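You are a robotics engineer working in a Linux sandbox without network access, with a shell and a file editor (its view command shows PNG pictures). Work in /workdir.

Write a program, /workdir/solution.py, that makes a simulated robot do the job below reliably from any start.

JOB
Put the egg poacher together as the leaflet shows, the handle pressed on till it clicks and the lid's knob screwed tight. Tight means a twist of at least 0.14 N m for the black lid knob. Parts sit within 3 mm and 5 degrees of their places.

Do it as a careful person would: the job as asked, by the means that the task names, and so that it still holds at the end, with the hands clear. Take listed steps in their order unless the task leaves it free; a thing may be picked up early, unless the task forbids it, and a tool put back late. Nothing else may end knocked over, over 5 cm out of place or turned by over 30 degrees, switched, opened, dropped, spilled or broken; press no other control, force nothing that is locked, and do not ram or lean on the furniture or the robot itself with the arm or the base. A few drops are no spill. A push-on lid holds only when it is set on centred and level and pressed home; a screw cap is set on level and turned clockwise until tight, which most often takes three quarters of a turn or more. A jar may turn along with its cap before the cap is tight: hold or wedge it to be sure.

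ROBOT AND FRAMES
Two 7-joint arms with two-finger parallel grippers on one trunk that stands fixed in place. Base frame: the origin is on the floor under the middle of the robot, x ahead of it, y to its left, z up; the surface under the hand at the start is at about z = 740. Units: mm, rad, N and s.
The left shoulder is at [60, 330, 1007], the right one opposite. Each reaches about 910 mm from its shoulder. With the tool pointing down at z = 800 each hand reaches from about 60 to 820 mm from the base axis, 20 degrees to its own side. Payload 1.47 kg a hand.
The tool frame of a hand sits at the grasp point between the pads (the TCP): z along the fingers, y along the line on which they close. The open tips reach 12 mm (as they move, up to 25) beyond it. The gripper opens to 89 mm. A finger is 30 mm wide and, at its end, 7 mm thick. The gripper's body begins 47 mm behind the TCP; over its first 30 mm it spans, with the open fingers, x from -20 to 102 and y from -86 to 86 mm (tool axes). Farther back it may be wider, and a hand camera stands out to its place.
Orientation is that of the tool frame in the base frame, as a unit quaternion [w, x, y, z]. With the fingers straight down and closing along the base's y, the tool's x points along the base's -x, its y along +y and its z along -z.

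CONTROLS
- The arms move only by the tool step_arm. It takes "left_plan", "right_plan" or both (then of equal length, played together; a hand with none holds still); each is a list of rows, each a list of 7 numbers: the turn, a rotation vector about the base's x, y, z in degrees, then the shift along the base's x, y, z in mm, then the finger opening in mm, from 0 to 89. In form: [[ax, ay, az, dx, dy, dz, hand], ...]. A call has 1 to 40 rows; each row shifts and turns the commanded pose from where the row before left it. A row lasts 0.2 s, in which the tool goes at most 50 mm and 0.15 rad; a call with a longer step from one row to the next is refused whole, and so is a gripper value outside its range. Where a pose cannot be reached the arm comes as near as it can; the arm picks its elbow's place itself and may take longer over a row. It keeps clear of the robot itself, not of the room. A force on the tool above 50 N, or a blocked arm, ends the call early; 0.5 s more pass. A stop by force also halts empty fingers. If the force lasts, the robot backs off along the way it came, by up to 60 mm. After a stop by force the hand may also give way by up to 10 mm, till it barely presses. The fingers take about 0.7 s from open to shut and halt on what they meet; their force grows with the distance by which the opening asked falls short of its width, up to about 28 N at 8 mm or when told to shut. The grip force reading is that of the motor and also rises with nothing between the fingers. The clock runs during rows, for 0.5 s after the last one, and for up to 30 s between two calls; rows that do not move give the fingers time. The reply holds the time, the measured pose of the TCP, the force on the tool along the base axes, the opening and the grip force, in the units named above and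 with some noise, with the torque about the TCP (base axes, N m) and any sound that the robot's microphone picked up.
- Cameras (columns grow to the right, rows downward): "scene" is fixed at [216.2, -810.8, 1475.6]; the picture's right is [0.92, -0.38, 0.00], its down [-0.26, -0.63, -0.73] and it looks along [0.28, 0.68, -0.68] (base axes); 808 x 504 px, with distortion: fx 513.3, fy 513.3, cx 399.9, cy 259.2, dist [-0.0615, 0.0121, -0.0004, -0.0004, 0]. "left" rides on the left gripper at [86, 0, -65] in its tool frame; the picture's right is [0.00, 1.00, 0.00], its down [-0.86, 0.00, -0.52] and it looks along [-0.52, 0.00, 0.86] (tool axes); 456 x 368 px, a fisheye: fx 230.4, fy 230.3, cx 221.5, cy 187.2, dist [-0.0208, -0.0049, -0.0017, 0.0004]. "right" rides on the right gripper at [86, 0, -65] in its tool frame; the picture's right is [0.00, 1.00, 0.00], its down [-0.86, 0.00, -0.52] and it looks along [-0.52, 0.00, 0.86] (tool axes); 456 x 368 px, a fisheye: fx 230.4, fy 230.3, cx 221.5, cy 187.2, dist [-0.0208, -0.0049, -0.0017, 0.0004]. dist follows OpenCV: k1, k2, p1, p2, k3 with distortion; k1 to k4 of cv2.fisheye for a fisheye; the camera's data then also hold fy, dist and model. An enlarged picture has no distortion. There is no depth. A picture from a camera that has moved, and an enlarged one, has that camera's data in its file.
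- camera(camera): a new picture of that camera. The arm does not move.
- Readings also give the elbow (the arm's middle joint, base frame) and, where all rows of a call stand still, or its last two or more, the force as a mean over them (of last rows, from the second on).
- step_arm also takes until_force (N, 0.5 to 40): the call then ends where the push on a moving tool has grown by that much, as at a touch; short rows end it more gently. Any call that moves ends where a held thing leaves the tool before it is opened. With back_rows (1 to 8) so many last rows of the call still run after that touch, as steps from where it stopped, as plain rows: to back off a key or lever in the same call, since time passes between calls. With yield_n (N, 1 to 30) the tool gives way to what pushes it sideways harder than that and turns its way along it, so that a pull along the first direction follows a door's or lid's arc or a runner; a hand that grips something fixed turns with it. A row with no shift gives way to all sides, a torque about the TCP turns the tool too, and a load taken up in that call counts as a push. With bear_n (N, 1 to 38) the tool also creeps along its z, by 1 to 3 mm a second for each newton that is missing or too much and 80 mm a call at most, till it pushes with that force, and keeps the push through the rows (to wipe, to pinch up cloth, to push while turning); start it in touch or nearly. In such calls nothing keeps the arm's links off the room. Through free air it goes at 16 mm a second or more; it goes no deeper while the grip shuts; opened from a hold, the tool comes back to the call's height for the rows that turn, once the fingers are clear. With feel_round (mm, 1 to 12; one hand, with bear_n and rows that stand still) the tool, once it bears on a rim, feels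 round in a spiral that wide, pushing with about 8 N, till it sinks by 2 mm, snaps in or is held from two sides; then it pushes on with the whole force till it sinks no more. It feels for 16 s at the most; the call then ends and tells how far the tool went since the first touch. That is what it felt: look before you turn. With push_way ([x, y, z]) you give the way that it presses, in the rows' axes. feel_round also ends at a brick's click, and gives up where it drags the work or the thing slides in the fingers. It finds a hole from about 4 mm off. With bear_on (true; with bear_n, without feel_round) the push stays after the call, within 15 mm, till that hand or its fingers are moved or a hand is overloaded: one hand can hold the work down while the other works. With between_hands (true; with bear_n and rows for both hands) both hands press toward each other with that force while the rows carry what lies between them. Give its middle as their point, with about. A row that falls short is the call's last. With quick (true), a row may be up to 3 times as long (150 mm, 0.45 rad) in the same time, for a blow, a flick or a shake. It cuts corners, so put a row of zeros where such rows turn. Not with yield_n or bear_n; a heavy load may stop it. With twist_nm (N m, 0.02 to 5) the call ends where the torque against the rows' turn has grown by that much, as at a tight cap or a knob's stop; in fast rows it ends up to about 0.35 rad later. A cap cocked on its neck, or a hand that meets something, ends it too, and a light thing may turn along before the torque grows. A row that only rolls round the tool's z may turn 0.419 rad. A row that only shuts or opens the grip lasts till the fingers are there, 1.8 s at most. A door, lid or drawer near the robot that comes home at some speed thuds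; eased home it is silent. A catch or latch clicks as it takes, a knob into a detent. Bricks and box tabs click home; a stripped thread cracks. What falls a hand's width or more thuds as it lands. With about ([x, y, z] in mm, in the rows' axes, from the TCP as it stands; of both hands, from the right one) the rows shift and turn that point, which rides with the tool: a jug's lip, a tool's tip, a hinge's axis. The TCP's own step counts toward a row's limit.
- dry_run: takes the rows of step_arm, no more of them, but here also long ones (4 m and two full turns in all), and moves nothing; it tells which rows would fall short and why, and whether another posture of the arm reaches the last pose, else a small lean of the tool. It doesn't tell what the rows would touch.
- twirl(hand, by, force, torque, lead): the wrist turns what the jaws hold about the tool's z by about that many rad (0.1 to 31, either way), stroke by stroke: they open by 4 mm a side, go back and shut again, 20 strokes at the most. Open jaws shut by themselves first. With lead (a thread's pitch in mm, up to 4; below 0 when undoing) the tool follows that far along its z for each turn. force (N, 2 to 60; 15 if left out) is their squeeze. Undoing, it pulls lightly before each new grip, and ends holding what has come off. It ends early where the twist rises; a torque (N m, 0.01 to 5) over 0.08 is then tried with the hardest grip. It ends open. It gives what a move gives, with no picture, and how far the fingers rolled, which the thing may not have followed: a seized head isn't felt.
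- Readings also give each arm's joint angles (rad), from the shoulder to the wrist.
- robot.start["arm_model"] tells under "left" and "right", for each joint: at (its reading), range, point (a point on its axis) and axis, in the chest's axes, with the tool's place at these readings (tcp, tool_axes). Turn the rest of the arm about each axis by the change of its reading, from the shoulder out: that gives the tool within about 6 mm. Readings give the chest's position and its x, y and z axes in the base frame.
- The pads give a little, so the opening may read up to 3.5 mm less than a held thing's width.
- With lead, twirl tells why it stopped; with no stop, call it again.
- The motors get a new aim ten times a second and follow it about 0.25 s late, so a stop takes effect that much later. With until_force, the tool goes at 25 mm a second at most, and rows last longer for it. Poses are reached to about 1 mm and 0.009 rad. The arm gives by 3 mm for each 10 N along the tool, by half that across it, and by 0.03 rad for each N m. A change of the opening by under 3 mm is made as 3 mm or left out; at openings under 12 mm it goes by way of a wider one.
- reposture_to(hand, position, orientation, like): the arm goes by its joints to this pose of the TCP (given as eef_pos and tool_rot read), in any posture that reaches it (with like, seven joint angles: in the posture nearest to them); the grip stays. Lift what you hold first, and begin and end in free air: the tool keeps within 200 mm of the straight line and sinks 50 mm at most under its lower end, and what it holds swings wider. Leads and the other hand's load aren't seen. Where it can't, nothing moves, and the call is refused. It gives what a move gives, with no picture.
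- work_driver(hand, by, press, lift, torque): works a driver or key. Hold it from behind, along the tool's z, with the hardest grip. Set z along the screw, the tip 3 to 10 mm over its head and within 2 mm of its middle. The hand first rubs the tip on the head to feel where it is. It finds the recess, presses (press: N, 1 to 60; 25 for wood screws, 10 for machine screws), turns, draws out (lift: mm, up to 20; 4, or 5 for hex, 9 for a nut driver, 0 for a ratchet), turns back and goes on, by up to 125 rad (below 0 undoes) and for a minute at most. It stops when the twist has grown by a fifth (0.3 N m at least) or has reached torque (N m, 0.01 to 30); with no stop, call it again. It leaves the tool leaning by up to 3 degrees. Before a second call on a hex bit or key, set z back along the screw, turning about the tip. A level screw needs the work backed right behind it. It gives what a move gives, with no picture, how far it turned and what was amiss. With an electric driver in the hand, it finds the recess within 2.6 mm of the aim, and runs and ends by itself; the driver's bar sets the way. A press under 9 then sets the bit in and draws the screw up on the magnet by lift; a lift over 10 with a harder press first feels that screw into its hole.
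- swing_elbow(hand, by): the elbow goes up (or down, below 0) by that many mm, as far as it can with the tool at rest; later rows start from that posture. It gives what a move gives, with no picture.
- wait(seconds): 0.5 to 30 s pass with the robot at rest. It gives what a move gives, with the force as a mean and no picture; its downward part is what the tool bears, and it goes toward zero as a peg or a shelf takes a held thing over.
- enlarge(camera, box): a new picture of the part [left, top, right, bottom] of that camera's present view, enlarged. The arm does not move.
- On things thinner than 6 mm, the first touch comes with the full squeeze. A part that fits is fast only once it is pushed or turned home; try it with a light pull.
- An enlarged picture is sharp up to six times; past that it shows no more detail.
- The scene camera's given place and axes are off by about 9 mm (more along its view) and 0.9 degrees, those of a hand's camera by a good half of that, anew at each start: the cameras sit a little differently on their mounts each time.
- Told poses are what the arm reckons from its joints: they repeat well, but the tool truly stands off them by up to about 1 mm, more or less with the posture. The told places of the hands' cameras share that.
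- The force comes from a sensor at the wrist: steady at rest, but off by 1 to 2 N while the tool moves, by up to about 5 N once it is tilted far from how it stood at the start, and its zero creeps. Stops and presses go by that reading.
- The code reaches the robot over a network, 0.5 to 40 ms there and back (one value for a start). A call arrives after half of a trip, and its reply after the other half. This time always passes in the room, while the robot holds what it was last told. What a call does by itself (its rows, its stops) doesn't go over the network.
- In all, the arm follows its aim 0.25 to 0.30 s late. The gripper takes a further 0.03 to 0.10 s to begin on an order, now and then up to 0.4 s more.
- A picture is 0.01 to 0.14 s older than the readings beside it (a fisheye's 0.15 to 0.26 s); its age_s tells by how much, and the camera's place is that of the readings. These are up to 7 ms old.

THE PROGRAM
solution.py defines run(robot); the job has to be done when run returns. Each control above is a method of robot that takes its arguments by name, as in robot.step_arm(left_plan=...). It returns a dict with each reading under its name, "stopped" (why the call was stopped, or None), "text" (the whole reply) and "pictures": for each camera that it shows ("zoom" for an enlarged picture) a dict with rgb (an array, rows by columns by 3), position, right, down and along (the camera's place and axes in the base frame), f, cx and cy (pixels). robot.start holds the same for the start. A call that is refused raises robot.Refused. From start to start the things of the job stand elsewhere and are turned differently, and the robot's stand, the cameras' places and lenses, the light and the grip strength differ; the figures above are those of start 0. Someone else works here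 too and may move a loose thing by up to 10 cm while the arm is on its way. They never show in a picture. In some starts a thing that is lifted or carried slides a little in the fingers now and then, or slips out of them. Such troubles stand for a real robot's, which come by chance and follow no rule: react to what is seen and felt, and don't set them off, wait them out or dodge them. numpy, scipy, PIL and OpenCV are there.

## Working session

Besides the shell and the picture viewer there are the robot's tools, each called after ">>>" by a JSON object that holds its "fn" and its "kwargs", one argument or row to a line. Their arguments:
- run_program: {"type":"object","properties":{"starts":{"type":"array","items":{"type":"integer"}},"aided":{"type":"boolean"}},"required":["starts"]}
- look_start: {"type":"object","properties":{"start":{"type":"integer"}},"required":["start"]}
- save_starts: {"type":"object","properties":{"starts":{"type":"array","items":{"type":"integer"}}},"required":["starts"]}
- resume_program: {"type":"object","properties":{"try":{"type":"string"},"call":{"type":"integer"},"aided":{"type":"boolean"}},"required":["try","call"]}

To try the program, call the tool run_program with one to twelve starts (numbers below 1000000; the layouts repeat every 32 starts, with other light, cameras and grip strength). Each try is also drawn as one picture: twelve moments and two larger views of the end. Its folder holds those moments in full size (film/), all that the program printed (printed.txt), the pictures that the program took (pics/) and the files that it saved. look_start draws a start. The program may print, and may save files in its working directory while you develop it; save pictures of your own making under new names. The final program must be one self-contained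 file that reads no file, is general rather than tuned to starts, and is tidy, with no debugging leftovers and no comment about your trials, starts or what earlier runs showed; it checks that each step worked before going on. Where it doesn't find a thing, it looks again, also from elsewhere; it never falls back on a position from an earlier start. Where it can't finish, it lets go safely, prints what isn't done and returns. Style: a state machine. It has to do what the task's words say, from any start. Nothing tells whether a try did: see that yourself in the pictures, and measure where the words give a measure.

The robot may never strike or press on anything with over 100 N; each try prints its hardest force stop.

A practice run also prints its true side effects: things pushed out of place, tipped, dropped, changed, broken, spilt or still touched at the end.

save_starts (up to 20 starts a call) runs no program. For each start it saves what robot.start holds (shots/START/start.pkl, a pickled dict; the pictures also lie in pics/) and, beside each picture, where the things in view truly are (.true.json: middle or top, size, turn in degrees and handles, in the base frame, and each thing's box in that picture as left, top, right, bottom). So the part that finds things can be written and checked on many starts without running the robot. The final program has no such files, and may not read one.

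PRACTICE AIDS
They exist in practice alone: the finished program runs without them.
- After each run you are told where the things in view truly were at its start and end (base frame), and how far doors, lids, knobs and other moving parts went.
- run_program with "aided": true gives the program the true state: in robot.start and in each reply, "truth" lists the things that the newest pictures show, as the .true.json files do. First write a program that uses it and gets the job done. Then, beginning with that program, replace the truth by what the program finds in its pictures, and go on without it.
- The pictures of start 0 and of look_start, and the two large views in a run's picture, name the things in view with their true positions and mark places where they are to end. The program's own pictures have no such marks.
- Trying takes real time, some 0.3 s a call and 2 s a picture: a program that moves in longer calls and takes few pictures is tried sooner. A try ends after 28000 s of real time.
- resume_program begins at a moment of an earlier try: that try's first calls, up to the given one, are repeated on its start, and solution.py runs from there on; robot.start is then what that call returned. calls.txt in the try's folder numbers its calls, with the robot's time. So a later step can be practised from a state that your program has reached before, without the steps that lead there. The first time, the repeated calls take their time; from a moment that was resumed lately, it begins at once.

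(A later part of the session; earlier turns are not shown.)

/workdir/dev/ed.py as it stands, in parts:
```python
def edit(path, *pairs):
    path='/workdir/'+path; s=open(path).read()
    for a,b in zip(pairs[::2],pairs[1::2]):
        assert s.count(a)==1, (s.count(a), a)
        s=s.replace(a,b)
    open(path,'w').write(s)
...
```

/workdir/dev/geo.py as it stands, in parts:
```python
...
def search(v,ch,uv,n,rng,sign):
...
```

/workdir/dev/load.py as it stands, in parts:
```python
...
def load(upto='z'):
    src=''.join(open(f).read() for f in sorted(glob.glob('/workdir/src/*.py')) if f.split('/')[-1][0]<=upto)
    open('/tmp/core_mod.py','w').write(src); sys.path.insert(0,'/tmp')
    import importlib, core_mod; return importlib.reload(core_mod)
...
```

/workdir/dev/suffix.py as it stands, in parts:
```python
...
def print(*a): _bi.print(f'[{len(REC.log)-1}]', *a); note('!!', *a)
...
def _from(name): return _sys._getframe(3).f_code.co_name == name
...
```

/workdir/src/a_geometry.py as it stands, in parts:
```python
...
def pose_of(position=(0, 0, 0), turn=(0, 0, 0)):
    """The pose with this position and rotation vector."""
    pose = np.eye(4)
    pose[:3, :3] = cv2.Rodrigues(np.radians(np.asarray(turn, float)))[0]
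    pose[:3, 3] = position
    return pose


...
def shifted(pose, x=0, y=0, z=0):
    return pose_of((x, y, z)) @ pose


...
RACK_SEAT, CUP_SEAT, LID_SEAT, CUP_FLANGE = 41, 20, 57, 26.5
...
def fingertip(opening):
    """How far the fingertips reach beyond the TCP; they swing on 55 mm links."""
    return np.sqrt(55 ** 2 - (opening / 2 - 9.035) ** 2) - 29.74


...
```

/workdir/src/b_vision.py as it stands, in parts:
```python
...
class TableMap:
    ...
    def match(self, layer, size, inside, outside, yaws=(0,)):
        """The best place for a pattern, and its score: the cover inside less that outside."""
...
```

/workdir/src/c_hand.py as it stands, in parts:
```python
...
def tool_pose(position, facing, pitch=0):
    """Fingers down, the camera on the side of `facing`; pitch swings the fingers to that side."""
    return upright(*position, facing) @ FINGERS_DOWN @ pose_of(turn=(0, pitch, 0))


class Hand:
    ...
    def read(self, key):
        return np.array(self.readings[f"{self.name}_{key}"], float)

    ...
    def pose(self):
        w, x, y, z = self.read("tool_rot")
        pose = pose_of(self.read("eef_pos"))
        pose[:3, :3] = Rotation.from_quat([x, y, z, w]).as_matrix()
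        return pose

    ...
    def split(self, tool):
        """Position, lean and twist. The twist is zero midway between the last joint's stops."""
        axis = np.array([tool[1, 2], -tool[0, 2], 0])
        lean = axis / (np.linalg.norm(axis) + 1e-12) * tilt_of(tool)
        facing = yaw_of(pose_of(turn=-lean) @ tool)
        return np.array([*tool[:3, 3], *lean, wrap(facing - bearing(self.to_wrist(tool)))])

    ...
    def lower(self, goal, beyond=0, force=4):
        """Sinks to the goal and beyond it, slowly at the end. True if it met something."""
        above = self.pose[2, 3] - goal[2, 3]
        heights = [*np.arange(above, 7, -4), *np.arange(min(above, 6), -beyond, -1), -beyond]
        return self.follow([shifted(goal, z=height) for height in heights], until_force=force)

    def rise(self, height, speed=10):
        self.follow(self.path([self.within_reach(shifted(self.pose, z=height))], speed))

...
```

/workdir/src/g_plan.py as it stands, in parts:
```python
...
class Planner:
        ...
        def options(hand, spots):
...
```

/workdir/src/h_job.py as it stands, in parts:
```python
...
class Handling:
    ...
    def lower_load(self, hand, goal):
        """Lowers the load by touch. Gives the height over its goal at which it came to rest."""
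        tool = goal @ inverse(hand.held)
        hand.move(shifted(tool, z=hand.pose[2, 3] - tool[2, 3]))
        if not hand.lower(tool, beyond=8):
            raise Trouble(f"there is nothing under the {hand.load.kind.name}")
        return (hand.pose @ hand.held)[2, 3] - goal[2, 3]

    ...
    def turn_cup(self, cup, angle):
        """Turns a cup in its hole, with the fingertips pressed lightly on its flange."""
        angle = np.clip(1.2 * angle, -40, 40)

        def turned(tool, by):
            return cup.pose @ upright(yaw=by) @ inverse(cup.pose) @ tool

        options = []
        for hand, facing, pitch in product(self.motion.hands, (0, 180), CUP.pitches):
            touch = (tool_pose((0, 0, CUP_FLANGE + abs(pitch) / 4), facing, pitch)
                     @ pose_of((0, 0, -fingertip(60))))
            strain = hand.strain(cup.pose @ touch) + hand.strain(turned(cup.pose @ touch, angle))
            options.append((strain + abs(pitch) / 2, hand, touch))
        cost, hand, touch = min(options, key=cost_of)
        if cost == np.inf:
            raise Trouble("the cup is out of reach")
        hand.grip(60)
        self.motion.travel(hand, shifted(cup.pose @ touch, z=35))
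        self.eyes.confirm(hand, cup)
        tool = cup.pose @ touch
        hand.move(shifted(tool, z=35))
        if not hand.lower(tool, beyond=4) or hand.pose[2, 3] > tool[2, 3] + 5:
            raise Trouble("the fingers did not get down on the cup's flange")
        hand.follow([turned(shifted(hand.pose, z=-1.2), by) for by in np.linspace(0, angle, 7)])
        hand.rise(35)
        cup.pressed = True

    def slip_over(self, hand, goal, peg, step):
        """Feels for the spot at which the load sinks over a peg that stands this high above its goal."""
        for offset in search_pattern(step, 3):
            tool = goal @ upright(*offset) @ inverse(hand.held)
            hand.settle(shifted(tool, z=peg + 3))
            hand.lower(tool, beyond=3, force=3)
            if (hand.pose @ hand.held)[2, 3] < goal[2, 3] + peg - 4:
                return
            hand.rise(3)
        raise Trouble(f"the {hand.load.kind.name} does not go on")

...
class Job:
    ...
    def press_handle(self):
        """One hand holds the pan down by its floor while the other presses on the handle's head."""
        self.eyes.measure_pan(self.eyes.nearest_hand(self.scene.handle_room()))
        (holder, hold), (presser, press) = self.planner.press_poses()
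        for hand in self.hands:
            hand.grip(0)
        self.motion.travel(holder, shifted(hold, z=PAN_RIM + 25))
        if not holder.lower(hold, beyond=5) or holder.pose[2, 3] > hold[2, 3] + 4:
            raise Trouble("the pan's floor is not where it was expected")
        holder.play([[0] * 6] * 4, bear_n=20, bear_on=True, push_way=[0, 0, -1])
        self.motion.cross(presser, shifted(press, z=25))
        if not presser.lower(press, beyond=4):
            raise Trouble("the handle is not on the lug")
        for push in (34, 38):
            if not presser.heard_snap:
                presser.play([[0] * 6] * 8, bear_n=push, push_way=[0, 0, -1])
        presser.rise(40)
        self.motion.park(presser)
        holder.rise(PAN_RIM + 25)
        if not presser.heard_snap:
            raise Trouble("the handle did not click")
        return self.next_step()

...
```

```bash
cd /workdir; cat dev/suffix.py | head -100; cat dev/tmp_t.py; sed -n 1,200p runs/047_start211/notes.txt | awk -F'[][]' '$2>=140 && $2<=235' | cut -c1-200
```

```text
# ======================= development only: recorder =======================
import pickle as _pickle, traceback as _tb, time as _time, sys as _sys, builtins as _bi
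np.set_printoptions(precision=2, suppress=True, linewidth=200)
_run = run
_NOTES = open('notes.txt', 'w'); _FITS = []
def _short(a):
    if isinstance(a, tuple) and a and isinstance(a[0], Grip):
        g, p = a; return f'{g.hand.name} f{g.facing} p{g.pitch} a{g.along} s{g.skew} -> {p[:2,3].round()} yaw {yaw_of(p):.0f}'
    return a
def note(*a): _bi.print(f'[{len(REC.log)-1}]', *map(_short, a), file=_NOTES, flush=True)
def print(*a): _bi.print(f'[{len(REC.log)-1}]', *a); note('!!', *a)
_KEY = {'pan':'poaching pan','lid':'poacher lid','rack':'rack','handle':'handle','cup':'poaching cup','knob':'knob'}
def _truth_error(kind, pose):
    T = next((r['truth'] for _, _, r in REC.log[::-1] if r.get('pictures') and r.get('truth')), None)
    T = [t for t in T or [] if _KEY[kind.name] in t['name'] and not (kind is LID and 'knob' in t['name'])]
    if not T: return ''
    c = apply(pose, [{'pan':23.4,'handle':68.7}.get(kind.name,0),0,{'pan':32,'handle':9,'rack':16,'cup':21.6,'lid':26.7,'knob':14}[kind.name]])
    t = min(T, key=lambda t: np.linalg.norm(t['centre'] - c))
    return f"err {(c - t['centre']).round(1)}" + (f" yaw {wrap(yaw_of(pose) - t['yaw'], kind.symmetry):.1f}" if kind.symmetry else '') + (f" tilt {t['tilt']}/{tilt_of(pose):.0f}" if t['tilt'] or tilt_of(pose) > 1.5 else '')
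_fit_outline = fit_outline
def fit_outline(views, solids, pose, *a, **k):
    fit = _fit_outline(views, solids, pose, *a, **k); fit.info = (views, solids, pose); return fit
_accept = accept
def accept(part, fit, *a):
    views, solids, pose = fit.info; who = _sys._getframe(1).f_code.co_name
    d = inverse(pose) @ fit.pose
    note(f'  fit#{len(_FITS)} {who} {part.kind.name} q {fit.quality:.2f} n {fit.visible} moved {d[:3,3].round(1)} {turn_between(np.eye(4), d).round(1)}', _truth_error(part.kind, fit.pose))
    _FITS.append(dict(who=who, kind=part.kind.name, calls=[v.call for v in views], mount=views[0].camera.mount.copy(), solids=[vars(s) for s in solids], start=pose, pose=fit.pose, q=fit.quality))
    return _accept(part, fit, *a)
def _after(cls, name, f):
    g = getattr(cls, name)
    def h(self, *a, **k):
        r = g(self, *a, **k); f(self, r, *a, **k); return r
    setattr(cls, name, h)
def _from(name): return _sys._getframe(3).f_code.co_name == name
_after(Planner, 'direct', lambda s, r, p: _from('fetch') and note(f'{p.kind.name} direct {r[0]:.1f}', r[1]))
_after(Planner, 'relay', lambda s, r, p: note(f'{p.kind.name} relay {r[0]:.1f}', r[1]))
_after(Eyes, 'inspect_doubtful', lambda s, r, h, p: note('rests as', p.kind.name, ([p.kind.original] + FALLEN[p.kind.original]).index(p.kind) if p.kind.original else 0, p.pose[:3, 3].round(), round(tilt_of(p.pose))))
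_after(Planner, 'rescue', lambda s, r, p: note(f'{p.kind.name} rescue w{p.kind.width}', r))
_after(TableMap, 'find_astray', lambda s, r, k: note('astray', k.name, None if r is None else (r[:3, 3].round(), round(tilt_of(r)), _truth_error(k, r))))
_after(Planner, 'press_poses', lambda s, r: note('press', [(h.name, round(h.twist(t)), round(tilt_of(t))) for h, t in r]))
_after(Handling, 'lower_load', lambda s, r, h, g: note(f'put at {r:.1f}'))
_after(Hand, 'lower', lambda s, r, g, **k: (_from('slip_over') or _from('turn_cup') or _from('press_handle')) and note('touch', r, (s.pose[:3, 3] - g[:3, 3]).round(1)))
_after(Hand, 'play', lambda s, r, rows, **k: 'bear_n' in k and note('bear', k['bear_n'], r, 'F', s.read('contact_force'), 'T', s.read('ft_torque'), 'z', round(s.pose[2, 3] - TABLE_Z, 1), 'tw', round(s.twist(s.pose))))
_after(Scene, 'nearest_seat', lambda s, r, p: note(p.kind.name, 'off by', np.round(apart(p.pose, r), 1)))
_view = Hand.view
def _v(self, picture):
    v = _view(self, picture); v.call = len(REC.log) - 1; return v
Hand.view = _v
_calibrate = calibrate
def calibrate(views, kind, pose):
    r = _calibrate(views, kind, pose); m = views[0].camera.mount
    note('calibrated on', kind.name, round(r, 2), m[:3,3].round(2), turn_between(np.eye(4), m).round(2)); return r
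_map = Eyes.map_table
def _m(self):
    table = _map(self); s = self.scene
    T = {t['name'] + str(np.round(t['centre'])): t for _, _, r in REC.log[-40:] if r.get('pictures') for t in r.get('truth') or []}
    note('tilted', [(t['name'], np.round(t['centre']).tolist(), t['tilt']) for t in T.values() if t.get('tilt', 0) > 3 and 'leaflet' not in t['name']])
    note('map', s.corners.round().astype(int).tolist(), 'leaflet', None if s.leaflet is None else (s.leaflet[:2,3].round(), round(yaw_of(s.leaflet))), [(p.kind.name, *p.pose[:2,3].round().astype(int).tolist()) for p in [s.pan] + s.loose])
    return table
Eyes.map_table = _m
for _s in State:
    if hasattr(Job, _s.name.lower()):
        def _wrap(f, name):
            def g(self): note('==', name); return f(self)
            return g
        setattr(Job, _s.name.lower(), _wrap(getattr(Job, _s.name.lower()), _s.name))
class _Rec:
    def __init__(s, robot):
        s._r = robot; s.start = robot.start; s.Refused = robot.Refused; s.log = [('start', {}, s._strip(robot.start))]
    def _strip(s, reply):
        d = dict(reply)
        if d.get('pictures'):
            d['pictures'] = {k: {**v, 'rgb': cv2.imencode('.png', np.ascontiguousarray(v['rgb']))[1]} for k, v in d['pictures'].items()}
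        return d
    def __getattr__(s, name):
        def call(**k):
            try: r = getattr(s._r, name)(**k)
            except s._r.Refused as e:
                s.log.append((name, k, {'refused': str(e)})); raise
            s.log.append((name, k, s._strip(r)))
            if r.get('stopped') and 'asked' not in r['stopped']: note('   stop', r['stopped'])
            if r.get('heard'): note('   heard', r['heard'])
            for key in r:
                if ('reach' in key or 'short' in key) and name != 'swing_elbow': note('   ', key, r[key])
            return r
        return call
def run(robot):
    global REC
    REC = _Rec(robot); t0 = _time.process_time()
    try: _run(REC)
    except Exception: _tb.print_exc(limit=-3); _tb.print_exc(file=_NOTES)
    finally:
        print('end; cpu', round(_time.process_time() - t0)); _pickle.dump(REC.log, open('log.pkl', 'wb')); _pickle.dump(_FITS, open('fits.pkl', 'wb')); _NOTES.close()
import sys,pickle,numpy as np
np.set_printoptions(precision=1,suppress=True,linewidth=220)
log=pickle.load(open(f'/workdir/runs/{sys.argv[1]}/log.pkl','rb'))
for i in range(int(sys.argv[2]),int(sys.argv[3])):
    n,k,r=log[i]
    for h in ('left','right'):
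        if h+'_plan' in k:
            rows=np.array(k[h+'_plan'])
            print(i,h,len(rows),rows[:,3:6].sum(0),{a:b for a,b in k.items() if 'plan' not in a},np.array(r[h+'_eef_pos']),'F',np.array(r[h+'_contact_force']),'op',r[h+'_opening'],r[h+'_grip_force'],(r['stopped'] or '')[:18],r.get('heard'))
[141] put at 0.8
[144] == CHECK_SEAT
[146]   fit#17 measure_seated pan q 0.93 n 225 moved [ 0.4 -0.3  0. ] [0. 0. 0.] 
[146]   fit#18 measure_seated rack q 0.96 n 549 moved [-0.3  0.9  0. ] [0.  0.  0.1] 
[146] rack off by [1.3 0.1]
[146] == SEAT_CUP
[150]   fit#19 inspect cup q 1.00 n 299 moved [-0.  0.  0.] [0.  0.  0.9] 
[150] cup direct 0.1 left f180 p0 a0 s0 -> [590. -34.] yaw 174
[153]   fit#20 measure_pan pan q 0.92 n 343 moved [-0.4  3.1  0. ] [0.  0.  0.1] 
[157]   fit#21 confirm cup q 0.93 n 302 moved [ 0.4 -0.1  0. ] [ 0.  0. -0.] 
[162]   fit#22 measure_load cup q 0.77 n 269 moved [-0.3 -0.5 -1. ] [-0.1  0.7  0.2] 
[165]   fit#23 measure_load cup q 0.73 n 269 moved [ 0.6 -0.4 -0.3] [-0.1 -0.4 -0.1] 
[166]   fit#24 confirm_pan pan q 0.86 n 85 moved [-0.2 -0.6  0. ] [ 0.  0. -0.] 
[168] put at 2.2
[171] == CHECK_SEAT
[173]   fit#25 measure_seated cup q 0.93 n 299 moved [-0. -0.  0.] [0. 0. 1.] 
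[173] cup off by [0.7 4. ]
[176]   fit#26 confirm cup q 0.84 n 302 moved [ 0.2 -0.2  0. ] [0. 0. 0.] 
[178] touch False [ 0.1 -0.2 -1.4]
[178] !! CHECK_SEAT: the fingers did not get down on the cup's flange
[178] == RECOVER
[180] == SURVEY
[203] tilted []
[203] map [[240, -678], [1082, 620]] leaflet (array([855.,  25.]), 0) [('pan', 645, -38), ('lid', 550, 208), ('cup', 740, 405), ('cup', 850, 298), ('cup', 745, 55), ('knob', 712, -505)]
[205]   fit#27 measure_pan pan q 0.94 n 325 moved [ 1.8 -1.1  0. ] [0.  0.  0.2] 
[207]   fit#28 measure_seated cup q 0.17 n 298 moved [ 0. -0.  0.] [0.  0.  0.2] 
[209]   fit#29 measure_seated cup q 0.19 n 299 moved [-0.1 -0.1  0. ] [0.  0.  0.1] 
[211]   fit#30 measure_seated cup q 0.98 n 299 moved [-0.  0.  0.] [0.  0.  1.2] 
[211] == CHECK_SEAT
[213]   fit#31 measure_seated cup q 0.98 n 299 moved [-0.  0.  0.] [0. 0. 0.] 
[213] cup off by [1.2 4.2]
[219]   fit#32 confirm cup q 0.86 n 301 moved [-0.7 -2.3  0. ] [0. 0. 0.] 
[221] touch True [ 1.3 -0.1 -1.2]
[223] == CHECK_SEAT
[225]   fit#33 measure_seated cup q 1.00 n 298 moved [-0.  0.  0.] [0.  0.  0.4] 
[225] cup off by [1.7 1.6]
[225] == SEAT_CUP
[228]   fit#34 inspect cup q 0.92 n 299 moved [-0. -0.  0.] [ 0.   0.  -0.9] 
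[228] cup direct 1.0 left f180 p0 a0 s0 -> [651.  14.] yaw 84
[231]   fit#35 measure_pan pan q 0.94 n 363 moved [0.  2.4 0. ] [0.  0.  0.1] 
[235]   fit#36 confirm cup q 0.84 n 302 moved [0.5 0.6 0. ] [0. 0. 0.] 
```

```bash
cd /workdir/dev; python3 tmp_t.py 047_start211 166 225; grep -h "touch" ../runs/04[2-7]_start*/notes.txt | wc -l; for d in ../runs/04[2-7]_start* ../runs/033*; do grep -B1 "touch" $d/notes.txt | grep -A1 "confirm cup" | grep touch | sed "s|^|$(basename $d) |"; done
```

```text
167 left 3 [-0.2  0.2  0. ] {} [592.  -33.5 861.3] F [ 0.  -0.3 -0.3] op 72.0 16.7  None
168 left 29 [ -0.    0.3 -69.8] {'until_force': 4} [592.  -33.1 801.7] F [ 0.1 -0.2  0.3] op 71.5 16.3 stopped in row 23  None
169 left 1 [0.  0.  0.5] {} [592.  -33.1 801.7] F [-0.1 -0.3  0.5] op 71.5 15.7  None
170 left 1 [0. 0. 0.] {} [592.  -33.  801.6] F [-0.4 -0.2 -0.2] op 83.5 0.0  None
171 left 4 [ 0.  0. 31.] {} [591.9 -32.6 833.6] F [-0.1 -0.1  0. ] op 84.0 0.0  None
172 left 7 [-66.1   0.3  29.8] {} [525.9 -32.5 863.4] F [0.  0.  0.1] op 84.0 0.0  None
174 left 1 [0. 0. 0.] {} [525.9 -32.5 863.4] F [-0.1  0.1  0.2] op 60.0 0.0  None
175 left 6 [ 65.4   0.1 -20.8] {} [591.5 -32.6 842.5] F [ 0.  -0.2  0.1] op 60.0 0.1  None
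177 left 3 [-0.4  0.4  0.1] {} [591.3 -32.4 842.1] F [-0.1 -0.2 -0.1] op 60.0 0.0  None
178 left 18 [ -0.2   0.2 -38.5] {'until_force': 4} [591.2 -32.4 806.2] F [-0.3 -0.2  2.9] op 60.0 0.5  None
179 left 1 [0. 0. 0.] {} [590.4 -31.9 804.1] F [ 0.  -0.2  0.1] op 74.9 0.0  None
180 right 1 [0. 0. 0.] {} [ 470.8 -369.7 1030.4] F [-0.1  0.3 -0.2] op 61.2 0.0  None
181 left 12 [-62.8 244.9 162.4] {} [527.4 213.2 966.5] F [ 0.1 -0.3  0.2] op 74.9 0.1  None
182 left 9 [-37.4 146.8  73.5] {} [ 490.1  360.4 1039.4] F [-0.1  0.1 -0.1] op 74.9 0.0  None
184 left 12 [ 73.2  45.5 -36.1] {} [ 563.7  405.5 1002.9] F [0.1 0.  0. ] op 74.9 0.1  None
185 left 4 [ 6.3  4.5 -2.9] {} [ 570.2  409.5 1000.1] F [ 0.  -0.2 -0.2] op 74.9 0.1  None
187 left 12 [  -0.2 -279.5   -0.1] {} [ 569.8  130.1 1000.1] F [-0.1  0.1 -0.1] op 74.9 0.0  None
189 left 12 [-109.8  109.9   39.9] {} [ 460.   240.7 1039.6] F [-0.1 -0.1 -0.3] op 74.9 0.0  None
190 left 3 [ 0.  -0.7  0.4] {} [ 459.7  240.  1040.1] F [ 0.  -0.2 -0.1] op 74.9 0.0  None
192 left 14 [ 10.3 130.  -10.1] {} [ 470.3  370.  1030.3] F [-0.2  0.  -0.1] op 74.9 0.2  None
193 right 12 [17.6  8.8  8.8] {} [ 488.4 -361.2 1039.1] F [-0.2  0.2 -0.5] op 61.2 0.2  None
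194 right 4 [1.6 1.2 0.9] {} [ 490.3 -360.3 1040.2] F [-0.2  0.3 -0.3] op 61.2 0.1  None
196 right 12 [ 73.1 -45.6 -36.9] {} [ 562.5 -405.1 1002.9] F [0.  0.3 0. ] op 61.2 0.0  None
197 right 4 [ 7.5 -4.9 -2.9] {} [ 570.2 -409.7 1000.6] F [-0.2 -0.2 -0.1] op 61.2 0.1  None
199 right 12 [ -0.2 279.7  -0.6] {} [ 570.  -129.8  999. ] F [ 0.1  0.1 -0.3] op 61.2 0.0  None
201 right 12 [-110.  -110.2   41. ] {} [ 460.1 -239.8 1039.6] F [ 0.6  0.2 -0.7] op 61.2 0.0  None
202 right 3 [-0.1 -0.2  0.4] {} [ 459.6 -240.3 1040. ] F [ 0.   0.5 -0.3] op 61.2 0.1  None
204 right 12 [200.7 155.7 -68.3] {} [661.1 -84.1 972.5] F [0.  0.1 0.1] op 61.2 0.0  None
206 right 8 [ -19.3   72.1 -109.1] {} [641.6 -12.3 863.1] F [-0.1 -0.5  0.3] op 61.2 0.0  None
208 right 7 [-48.2  59.6   0.3] {} [593.2  47.2 863.4] F [ 0.  -0.2  0.5] op 61.2 0.1  None
210 right 7 [-59.1 -48.2  -0. ] {} [534.   -0.7 863.3] F [-0.2  0.   0.5] op 61.2 0.0  None
212 right 5 [-0.9 -0.5  0. ] {} [533.7  -1.5 863.4] F [ 0.  -0.2  0.6] op 61.2 0.1  None
214 left 1 [0. 0. 0.] {} [ 470.3  369.6 1030.3] F [-0.2  0.3  0.1] op 60.0 0.3  None
215 right 12 [ -58.4 -337.9  152.7] {} [ 474.8 -339.2 1016. ] F [-0.1  0.1 -0.4] op 61.2 0.0  None
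216 right 4 [ -4.8 -30.8  14. ] {} [ 470.  -368.9 1030.4] F [0.  0.2 0. ] op 61.2 0.0  None
217 left 12 [  94.4 -317.6 -143.2] {} [565.1  52.4 887.8] F [-0.1 -0.1  0. ] op 60.0 0.0  None
218 left 6 [ 25.3 -86.9 -45.2] {} [589.7 -35.3 841.9] F [-0.1  0.1  0. ] op 60.0 0.1  None
220 left 3 [1.4 3.1 0.7] {} [590.6 -32.6 842.9] F [-0.2 -0.1  0. ] op 60.0 0.0  None
221 left 19 [  0.5   0.4 -39.3] {'until_force': 4} [592.4 -32.3 806.4] F [-0.2  0.1  0.5] op 60.0 0.3 stopped in row 19  None
222 left 7 [-0.  -0.1 -1.2] {} [592.  -32.6 806.4] F [-0.1  0.1  2.5] op 60.0 0.3  None
223 left 4 [ 0.  0. 35.] {} [590.8 -32.  840.5] F [-0.1  0.1 -0.3] op 60.0 0.0  None
224 left 7 [-66.   -0.2  22.8] {} [525.8 -31.9 862.9] F [0.  0.1 0.1] op 60.0 0.1  None
212
042_start136 [181] touch True [0.6 0.  0.1]
044_start177 [241] touch True [ 0.5 -0.4 -0.1]
045_start169 [385] touch True [ 1.   0.2 -1. ]
045_start174 [367] touch True [ 0.4 -0.3 -0.6]
047_start211 [178] touch False [ 0.1 -0.2 -1.4]
047_start211 [221] touch True [ 1.3 -0.1 -1.2]grep: ../runs/033_start16/notes.txt: No such file or directory
grep: ../runs/033_start17/notes.txt: No such file or directory
grep: ../runs/033_start18/notes.txt: No such file or directory
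grep: ../runs/033_start19/notes.txt: No such file or directory
grep: ../runs/033_start20/notes.txt: No such file or directory
grep: ../runs/033_start21/notes.txt: No such file or directory
```

```bash
cd /workdir/dev; cat > t_touch.py <<'EOF'
import sys,pickle,glob,re,numpy as np,collections
out=collections.defaultdict(list)
for d in sorted(glob.glob('/workdir/runs/04[2-7]_start*')):
    try: log=pickle.load(open(d+'/log.pkl','rb'))
    except Exception: continue
    notes=open(d+'/notes.txt').read().splitlines()
    state=None; n_in=0
    for l in notes:
        m=re.match(r'\[(\d+)\] (.*)',l)
        if not m: continue
        i,t=int(m[1]),m[2]
        if t.startswith('=='): state=t[3:]; n_in=0
        if t.startswith('touch') or t.startswith('put at'):
            n,k,r=log[i]
            rows=k.get('left_plan') or k.get('right_plan')
            if rows is None: continue
            s=re.search(r'row (\d+)',r.get('stopped') or '')
            left=len(rows)-int(s[1]) if s else -1
            n_in+=1
            out[state, t[:5], n_in if state=='PRESS_HANDLE' else 0].append(left)
for k,v in out.items(): print(k, sorted(collections.Counter(v).items()))
EOF
python3 t_touch.py
```

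```text
('HOOK_HANDLE', 'touch', 0) [(0, 13), (1, 23), (2, 7), (3, 1), (5, 2), (6, 1), (7, 1), (8, 3), (9, 17)]
('PRESS_HANDLE', 'touch', 1) [(0, 2), (1, 6), (2, 24), (3, 15), (4, 1)]
('PRESS_HANDLE', 'touch', 2) [(0, 15), (1, 19), (2, 5), (3, 8), (5, 1)]
('SEAT_RACK', 'put a', 0) [(4, 20), (5, 25), (6, 3)]
('SEAT_CUP', 'put a', 0) [(2, 4), (3, 9), (4, 13), (5, 25), (6, 26), (7, 63), (8, 69), (9, 28), (10, 11), (11, 1), (12, 1), (13, 1)]
('SEAT_LID', 'put a', 0) [(2, 2), (3, 9), (4, 25), (5, 9), (6, 2), (10, 1)]
('SET_KNOB', 'touch', 0) [(2, 7), (3, 24), (4, 6), (5, 2), (6, 1), (7, 1), (8, 1)]
('MAKE_ROOM', 'put a', 0) [(1, 1), (4, 1), (5, 2), (7, 1)]
('SET_KNOB', 'put a', 0) [(4, 5), (5, 3), (6, 1)]
('CHECK_SEAT', 'touch', 0) [(-1, 1), (0, 5)]
('STAND_UP', 'put a', 0) [(3, 4), (4, 16), (5, 15), (6, 7), (7, 5), (8, 5), (9, 4)]
('HOOK_HANDLE', 'put a', 0) [(4, 1)]
```

```bash
cd /workdir/dev; cat > t_touch2.py <<'EOF'
import sys,pickle,glob,re,numpy as np,collections
out=collections.defaultdict(list)
for d in sorted(glob.glob('/workdir/runs/04[2-7]_start*')):
    try: notes=open(d+'/notes.txt').read().splitlines()
    except Exception: continue
    state=None; n_in=0
    for l in notes:
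        m=re.match(r'\[(\d+)\] (.*)',l)
        if not m: continue
        i,t=int(m[1]),m[2]
        if t.startswith('=='): state=t[3:]; n_in=0
        if t.startswith('touch'):
            n_in+=1
            z=float(t.split('[')[1].strip(']').split()[2])
            out[state, n_in if state=='PRESS_HANDLE' else 0].append(z)
        if t.startswith('put at'):
            out[state,'put'].append(float(t.split()[2]))
for k,v in out.items(): print(k, len(v), np.round(np.percentile(v,[0,5,25,50,75,95,100]),1))
print(sorted(out['HOOK_HANDLE',0]))
EOF
python3 t_touch2.py; grep -h -A12 "== PRESS_HANDLE" ../runs/047_start19[23]/notes.txt | cut -c1-160; python3 tmp_t.py 047_start193 84 104
```

```text
('HOOK_HANDLE', 0) 68 [ 0.4  0.9  1.2  1.6 10.8 12.5 12.7]
('PRESS_HANDLE', 1) 48 [-1.2  0.   0.5  0.8  1.1  1.4  1.5]
('PRESS_HANDLE', 2) 48 [-0.1  0.4  0.8  1.   1.3  1.8  3.1]
('SEAT_RACK', 'put') 48 [-0.2 -0.2  0.2  0.4  0.8  1.4  1.7]
('SEAT_CUP', 'put') 251 [-2.3 -1.2  2.2  3.2  4.2  5.6  8.5]
('SEAT_LID', 'put') 48 [-1.  -0.9 -0.4 -0.2  0.2  0.8  3.2]
('SET_KNOB', 0) 42 [2.5 2.7 2.9 3.2 3.6 4.2 9.6]
('MAKE_ROOM', 'put') 5 [-4.5 -3.6  0.   0.2  0.2  0.4  0.4]
('SET_KNOB', 'put') 9 [-0.4 -0.4 -0.3 -0.1  0.   0.5  0.8]
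('CHECK_SEAT', 0) 6 [-1.4 -1.3 -1.2 -0.8 -0.2  0.   0.1]
('STAND_UP', 'put') 56 [-1.2 -0.9 -0.2  0.4  1.6  4.1  4.3]
('HOOK_HANDLE', 'put') 1 [-0.5 -0.5 -0.5 -0.5 -0.5 -0.5 -0.5]
[0.4, 0.7, 0.8, 0.9, 1.0, 1.0, 1.0, 1.0, 1.1, 1.1, 1.1, 1.1, 1.1, 1.1, 1.1, 1.1, 1.2, 1.2, 1.2, 1.2, 1.2, 1.3, 1.3, 1.3, 1.3, 1.3, 1.3, 1.3, 1.3, 1.3, 1.3, 1.4, 1.4, 1.5, 1.6, 1.7, 1.8, 1.8, 1.8, 2.0, 2.3, 2.4, 2.4, 2.5, 3.8, 5.0, 5.5, 5.7, 10.6, 10.6, 10.8, 10.9, 11.1, 11.2, 11.2, 11.2, 11.2, 11.3, 11.6, 11.6, 11.6, 12.1, 12.1, 12.3, 12.6, 12.6, 12.7, 12.7]
[128] == PRESS_HANDLE
[130]   fit#10 measure_pan pan q 0.90 n 351 moved [ 0.2 -0.9  0. ] [ 0.   0.  -0.2] 
[130] press [('left', 72, 0), ('right', 22, 0)]
[138] touch True [ 0.3 -0.3 -0.4]
[139] bear 20 False F [-6.6  3.8 20.7] T [ 0.23  0.29 -0.02] z 28.3 tw 71
[142] touch True [-0.4  0.   1.1]
[143]    heard snap
[143] bear 34 False F [-13.8  -4.8  33.1] T [-0.24  0.49  0.13] z 92.4 tw 22
[147] == SEAT_RACK
[151]   fit#11 inspect rack q 0.97 n 688 moved [-2.  -0.5  0. ] [0.  0.  0.1] 
[151] rack direct 0.0 right f320 p0 a0 s0 -> [599. -35.] yaw 39
[153]   fit#12 measure_pan pan q 0.92 n 367 moved [0.7 1.8 0. ] [0. 0. 1.] 
[156]   fit#13 confirm rack q 0.94 n 643 moved [ 0.3 -0.3  0. ] [ 0.   0.  -0.1] 
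--
[90] == PRESS_HANDLE
[92]   fit#6 measure_pan pan q 0.93 n 346 moved [-0.5 -0.8  0. ] [0. 0. 0.] 
[92] press [('left', 75, 0), ('right', 23, 0)]
[99] touch True [ 0.4 -0.3  1.1]
[100] bear 20 False F [-2.8  1.4 18.4] T [0.48 0.42 0.04] z 29.3 tw 76
[103] touch True [0. 0. 1.]
[104]    heard snap
[104] bear 34 False F [-11.4  -3.5  33.4] T [-0.3   0.4   0.06] z 92.2 tw 24
[108] == SEAT_RACK
[112]   fit#7 inspect rack q 1.00 n 688 moved [-0.3 -0.2  0. ] [0.  0.  1.9] 
[112] rack direct 0.0 right f0 p0 a0 s0 -> [578. -29.] yaw 42
[114]   fit#8 measure_pan pan q 0.92 n 382 moved [1.  2.1 0. ] [0.  0.  1.2] 
[117]   fit#9 confirm rack q 0.99 n 606 moved [-0.2 -0.2  0. ] [ 0.  0. -0.] 
84 right 6 [-36.7 -33.3  -0. ] {} [ 664.7 -124.5  853. ] F [ 0.1 -0.1 -0.6] op 26.0 21.8  None
86 right 3 [  0.1   0.2 -19. ] {} [ 665.  -124.2  833.9] F [-0.1 -0.1 -0.4] op 26.0 21.8  None
87 right 13 [ -0.2  -0.1 -18.4] {'until_force': 3} [ 665.5 -124.2  820.5] F [ 0.1 -0.8  1. ] op 26.0 22.4 stopped in row 12  None
88 right 1 [0.  0.  0.5] {} [ 665.4 -124.6  821. ] F [ 0.3 -0.5 -0.4] op 26.0 22.3  None
89 right 1 [0. 0. 0.] {} [ 665.4 -124.5  821. ] F [-0.3  0.   0.6] op 55.6 0.1  None
90 right 3 [ 0.   0.  25.3] {} [ 665.1 -124.4  846.6] F [-0.3 -0.5  0.4] op 55.6 0.1  None
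91 right 9 [-43.3  47.2 128.6] {} [621.3 -77.7 974.7] F [-0.2  0.   0.2] op 55.6 0.1  None
93 left 1 [0. 0. 0.] {} [ 470.1  370.2 1029.8] F [0.1 0.  0.1] op 0.0 22.5  None
94 right 1 [0. 0. 0.] {} [621.4 -77.7 974.7] F [-0.1 -0.1  0.1] op 0.0 22.4  None
95 right 12 [ -92.5 -178.6   33.8] {} [ 529.3 -255.7 1009.6] F [-0.3 -0.4  0.1] op 0.0 23.1  None
96 right 10 [ -59.3 -114.3   20.4] {} [ 469.9 -369.5 1029.5] F [-0.5 -0.2  0.2] op 0.0 22.7  None
97 left 12 [  65.3 -328.2 -157.5] {} [535.7  43.  873.1] F [-0.2  0.2  0.1] op 0.0 22.6  None
98 left 4 [  5.6 -30.8 -15.1] {} [540.8  12.2 858. ] F [0.  0.  0.1] op 0.0 22.4  None
99 left 33 [  0.5   0.  -94. ] {'until_force': 4} [541.7  11.9 770.1] F [ 0.1 -0.1  0.5] op 0.0 22.9 stopped in row 30  None
100 left 4 [0. 0. 0.] {'bear_n': 20, 'bear_on': True, 'push_way': [0, 0, -1]} [544.   10.7 769.3] F [-2.8  1.4 18.4] op 0.0 22.7  None
101 right 12 [ 195.5  244.4 -172.2] {} [ 665.6 -125.5  856.9] F [-0.1 -0.5  0.4] op 0.0 22.4  None
102 right 3 [-0.4  0.3  0.6] {} [ 664.7 -125.1  857.8] F [-0.4 -0.3  0.1] op 0.0 22.9  None
103 right 16 [  0.5  -0.1 -29.3] {'until_force': 4} [ 665.2 -125.2  833.5] F [-0.2 -0.4  0. ] op 0.0 22.8 stopped in row 15  None
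```

```bash
cd /workdir/dev; cat > tmp_e.py <<'EOF'
from ed import *
edit('src/c_hand.py',
'''    def rise(self, height, speed=10):
''',
'''    def touch(self, goal):
        """Sinks till it meets something. Gives the height of that over the goal."""
        return self.pose[2, 3] - goal[2, 3] if self.lower(goal, beyond=10) else -np.inf

    def rise(self, height, speed=10):
''')
edit('src/h_job.py',
'''        if not hand.lower(tool, beyond=8):
''','''        if hand.touch(tool) == -np.inf:
''',
'''        if not hand.lower(tool, beyond=4) or hand.pose[2, 3] > tool[2, 3] + 5:
''','''        if abs(hand.touch(tool)) > 5:
''',
'''        if not holder.lower(hold, beyond=5) or holder.pose[2, 3] > hold[2, 3] + 4:
''','''        if abs(holder.touch(hold)) > 4:
''',
'''        if not presser.lower(press, beyond=4):
''','''        if presser.touch(press) < -3.5:
''',
'''            touch = (tool_pose((0, 0, CUP_FLANGE + abs(pitch) / 4), facing, pitch)
                     @ pose_of((0, 0, -fingertip(60))))
            strain = hand.strain(cup.pose @ touch) + hand.strain(turned(cup.pose @ touch, angle))
            options.append((strain + abs(pitch) / 2, hand, touch))
        cost, hand, touch = min(options, key=cost_of)
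''',
'''            on_cup = (tool_pose((0, 0, CUP_FLANGE + abs(pitch) / 4), facing, pitch)
                      @ pose_of((0, 0, -fingertip(60))))
            strain = hand.strain(cup.pose @ on_cup) + hand.strain(turned(cup.pose @ on_cup, angle))
            options.append((strain + abs(pitch) / 2, hand, on_cup))
        cost, hand, on_cup = min(options, key=cost_of)
''',
'''shifted(cup.pose @ touch, z=35))''','''shifted(cup.pose @ on_cup, z=35))''',
'''        tool = cup.pose @ touch
''','''        tool = cup.pose @ on_cup
''',
'''            hand.lower(tool, beyond=3, force=3)
''','''            hand.lower(tool, beyond=6, force=3)
''')
edit('dev/suffix.py',
"""(_from('slip_over') or _from('turn_cup') or _from('press_handle')) and note""","""(_from('slip_over') or _from('touch') and _sys._getframe(3).f_code.co_name != 'lower_load') and note""")
EOF
python3 tmp_e.py; cd ..; grep -n "\.lower(\|\.touch(" src/*.py; dev/build.sh; cat src/*.py | awk 'length>108'
```

```text
src/c_hand.py:208:        return self.pose[2, 3] - goal[2, 3] if self.lower(goal, beyond=10) else -np.inf
src/h_job.py:30:        blocked = hand.lower(tool) and hand.pose[2, 3] > tool[2, 3] + (8 if kind.original else 2)
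src/h_job.py:57:        if hand.touch(tool) == -np.inf:
src/h_job.py:156:        if abs(hand.touch(tool)) > 5:
src/h_job.py:167:            hand.lower(tool, beyond=6, force=3)
src/h_job.py:232:                state = getattr(self, state.name.lower())()
src/h_job.py:355:        if abs(holder.touch(hold)) > 4:
src/h_job.py:359:        if presser.touch(press) < -3.5:
src/h_job.py:422:        if hand.lower(hand.join([*spot, 0, 0, 0, 90])):
src/h_job.py:454:                    hand.lower(shifted(hand.pose, z=TABLE_Z - hand.pose[2, 3]))
2289 solution.py
```

```bash
cd /workdir/dev; cat > t_margins.py <<'EOF'
import sys,pickle,glob,re,numpy as np,collections
out=collections.defaultdict(list)
for d in sorted(sum((glob.glob(f'/workdir/runs/{g}_start*') for g in sys.argv[1:]),[])):
    try: notes=open(d+'/notes.txt').read().splitlines()
    except Exception: continue
    state=None; turn=0; strokes=0
    for l in notes:
        m=re.match(r'\[(\d+)\] (.*)',l)
        if not m: continue
        i,t=int(m[1]),m[2].strip()
        if t.startswith('=='): state=t[3:]
        m=re.match(r'fit#\d+ (\w+) (\w+) q ([\d.]+) n (\d+)',t)
        if m: out['q',m[1],m[2]].append(float(m[3]))
        m=re.match(r'calibrated on (\w+) ([\d.]+)',t)
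        if m: out['cal',m[1],''].append(float(m[2]))
        m=re.match(r'(\w+) off by \[\s*([\d.]+)\s+([\d.]+)',t)
        if m: out['off',m[1],'mm'].append(float(m[2])); out['off',m[1],'deg'].append(float(m[3]))
        m=re.match(r'(\w+) direct ([\d.]+|inf)',t)
        if m: out['direct',m[1],''].append(min(99,float(m[2])))
        if t.startswith('bear') and state=='SCREW_KNOB': strokes+=1
    out['strokes','',''].append(strokes)
for k,v in sorted(out.items()): print(*k, len(v), np.round(np.sort(v)[:5],2), np.round(np.percentile(v,[10,50,90]),2), np.round(np.sort(v)[-3:],2))
EOF
python3 t_margins.py 042 046 047; grep -h -A12 "== SCREW_KNOB" ../runs/047_start19[23]/notes.txt | cut -c1-160
```

```text
cal lid  37 [0.67 0.78 0.78 0.8  0.81] [0.81 0.87 0.91] [0.91 0.92 0.92]
cal rack  35 [0.62 0.65 0.66 0.68 0.68] [0.68 0.83 0.91] [0.92 0.94 0.94]
direct cup  182 [0. 0. 0. 0. 0.] [ 0.3  1.3 99. ] [99. 99. 99.]
direct handle  45 [0.1 0.2 0.2 0.2 0.2] [0.2  0.3  2.02] [3.2 4.7 6. ]
direct knob  46 [0. 0. 0. 0. 0.] [ 0.   0.4 99. ] [99. 99. 99.]
direct lid  43 [0. 0. 0. 0. 0.] [0.  0.  1.8] [3.1 3.1 3.1]
direct rack  38 [0. 0. 0. 0. 0.] [0.  0.  0.1] [0.1 0.1 0.1]
off cup deg 147 [0. 0. 0. 0. 0.] [0.1  0.3  0.84] [3.6 4.  4.2]
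off cup mm 147 [0.  0.1 0.1 0.1 0.2] [0.3 0.7 1.3] [1.7 1.7 1.7]
off lid deg 36 [0. 0. 0. 0. 0.] [0. 0. 0.] [0. 0. 0.]
off lid mm 36 [0.1 0.2 0.2 0.3 0.3] [0.3 0.7 1.3] [1.3 1.4 1.6]
off rack deg 36 [0. 0. 0. 0. 0.] [0.  0.2 0.5] [0.5 0.6 0.6]
off rack mm 36 [0.1 0.2 0.2 0.2 0.3] [0.25 0.9  1.35] [1.4 1.5 1.5]
q confirm cup 185 [0.   0.   0.   0.72 0.73] [0.78 0.86 0.93] [0.95 0.96 0.99]
q confirm handle 44 [0.   0.   0.72 0.84 0.86] [0.87 0.97 1.  ] [1. 1. 1.]
q confirm knob 49 [0.   0.68 0.69 0.72 0.84] [0.86 0.97 1.  ] [1. 1. 1.]
q confirm lid 117 [0.77 0.79 0.8  0.83 0.85] [0.9  0.95 0.99] [1. 1. 1.]
q confirm rack 43 [0.75 0.83 0.83 0.84 0.85] [0.85 0.93 0.99] [1. 1. 1.]
q confirm_pan pan 210 [0.65 0.8  0.8  0.82 0.83] [0.88 0.96 1.  ] [1. 1. 1.]
q inspect cup 184 [0.   0.05 0.87 0.88 0.91] [0.93 0.98 1.  ] [1. 1. 1.]
q inspect handle 45 [0.65 0.65 0.75 0.75 0.76] [0.77 0.95 1.  ] [1. 1. 1.]
q inspect knob 49 [1. 1. 1. 1. 1.] [1. 1. 1.] [1. 1. 1.]
q inspect lid 43 [0.91 0.92 0.93 0.93 0.93] [0.93 0.98 1.  ] [1. 1. 1.]
q inspect rack 42 [0.77 0.77 0.8  0.82 0.83] [0.83 0.94 0.99] [1. 1. 1.]
q inspect_doubtful cup 5 [0.01 0.03 0.04 0.05 0.05] [0.02 0.04 0.05] [0.04 0.05 0.05]
q inspect_doubtful handle 3 [0.   0.21 0.98] [0.04 0.21 0.83] [0.   0.21 0.98]
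q inspect_doubtful knob 1 [0.02] [0.02 0.02 0.02] [0.02]
q inspect_doubtful lid 2 [0.82 0.88] [0.83 0.85 0.87] [0.82 0.88]
q inspect_doubtful rack 1 [0.95] [0.95 0.95 0.95] [0.95]
q measure_load cup 354 [0.51 0.58 0.58 0.59 0.59] [0.69 0.81 0.89] [1. 1. 1.]
q measure_load handle 74 [0.65 0.67 0.7  0.82 0.86] [0.92 1.   1.  ] [1. 1. 1.]
q measure_load knob 96 [0.4  0.41 0.86 0.88 0.94] [0.97 1.   1.  ] [1. 1. 1.]
q measure_load lid 80 [0.67 0.83 0.83 0.84 0.84] [0.88 0.94 0.96] [0.99 1.   1.  ]
q measure_load rack 80 [0.79 0.8  0.81 0.81 0.81] [0.84 0.92 0.96] [0.96 0.97 0.97]
q measure_lug pan 36 [0.55 0.56 0.62 0.63 0.64] [0.64 0.75 0.86] [0.86 0.87 0.87]
q measure_pan pan 349 [0.   0.71 0.79 0.8  0.81] [0.9  0.95 0.98] [0.99 0.99 0.99]
q measure_seated cup 150 [0.17 0.19 0.92 0.92 0.93] [0.94 1.   1.  ] [1. 1. 1.]
q measure_seated lid 38 [0.35 0.36 0.88 0.92 0.93] [0.93 0.96 0.96] [0.96 0.96 0.99]
q measure_seated pan 37 [0.88 0.9  0.91 0.92 0.93] [0.93 0.97 0.98] [0.98 0.98 0.98]
q measure_seated rack 37 [0.08 0.88 0.9  0.92 0.92] [0.92 0.95 0.99] [0.99 0.99 1.  ]
strokes   36 [6 6 6 6 6] [6. 6. 6.] [6 6 6]
[423] == SCREW_KNOB
[425]   fit#70 confirm lid q 0.92 n 127 moved [-0.9 -1.   0. ] [ 0.  0. -0.] 
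[432] bear 6 False F [-1.4  0.   5.7] T [-0.03 -0.01  0.01] z 135.4 tw -150
[443] bear 6 False F [-2.2 -0.8  5.7] T [-0.03 -0.03  0.01] z 135.9 tw -150
[454] bear 6 False F [-2.7 -1.   6.7] T [-0.01  0.    0.01] z 135.7 tw -150
[462] bear 14 False F [-4.8 -0.5 13.9] T [-0.3  -0.04  0.01] z 136.4 tw -60
[471] bear 14 True F [-1.5 -0.3  0.8] T [ 0.   -0.18 -0.06] z 136.0 tw 2
[479] bear 14 True F [-1.4 -0.5  0.7] T [ 0.01 -0.17 -0.02] z 136.5 tw 53
[485] !! The egg poacher is put together.
[485] !! end; cpu 45
--
[304] == SCREW_KNOB
[306]   fit#60 confirm lid q 0.99 n 124 moved [-0.4 -0.4  0. ] [ 0.  0. -0.] 
[314] bear 6 False F [-0.5 -1.8  5.4] T [0.08 0.12 0.03] z 136.0 tw -150
[325] bear 6 False F [-3.1 -2.4  6.1] T [0.09 0.16 0.03] z 134.4 tw -150
[336] bear 6 False F [-0.8 -1.8  5. ] T [0.05 0.14 0.02] z 135.2 tw -150
[346] bear 14 False F [-3.6  0.  14.1] T [-0.16  0.32  0.  ] z 135.9 tw -60
[352] bear 14 True F [ 0.3 -1.  -0.6] T [0.12 0.   0.  ] z 136.4 tw 3
[360] bear 14 True F [-0.3 -1.2  0.8] T [ 0.12 -0.15 -0.03] z 135.8 tw 54
[366] !! The egg poacher is put together.
[366] !! end; cpu 25
```

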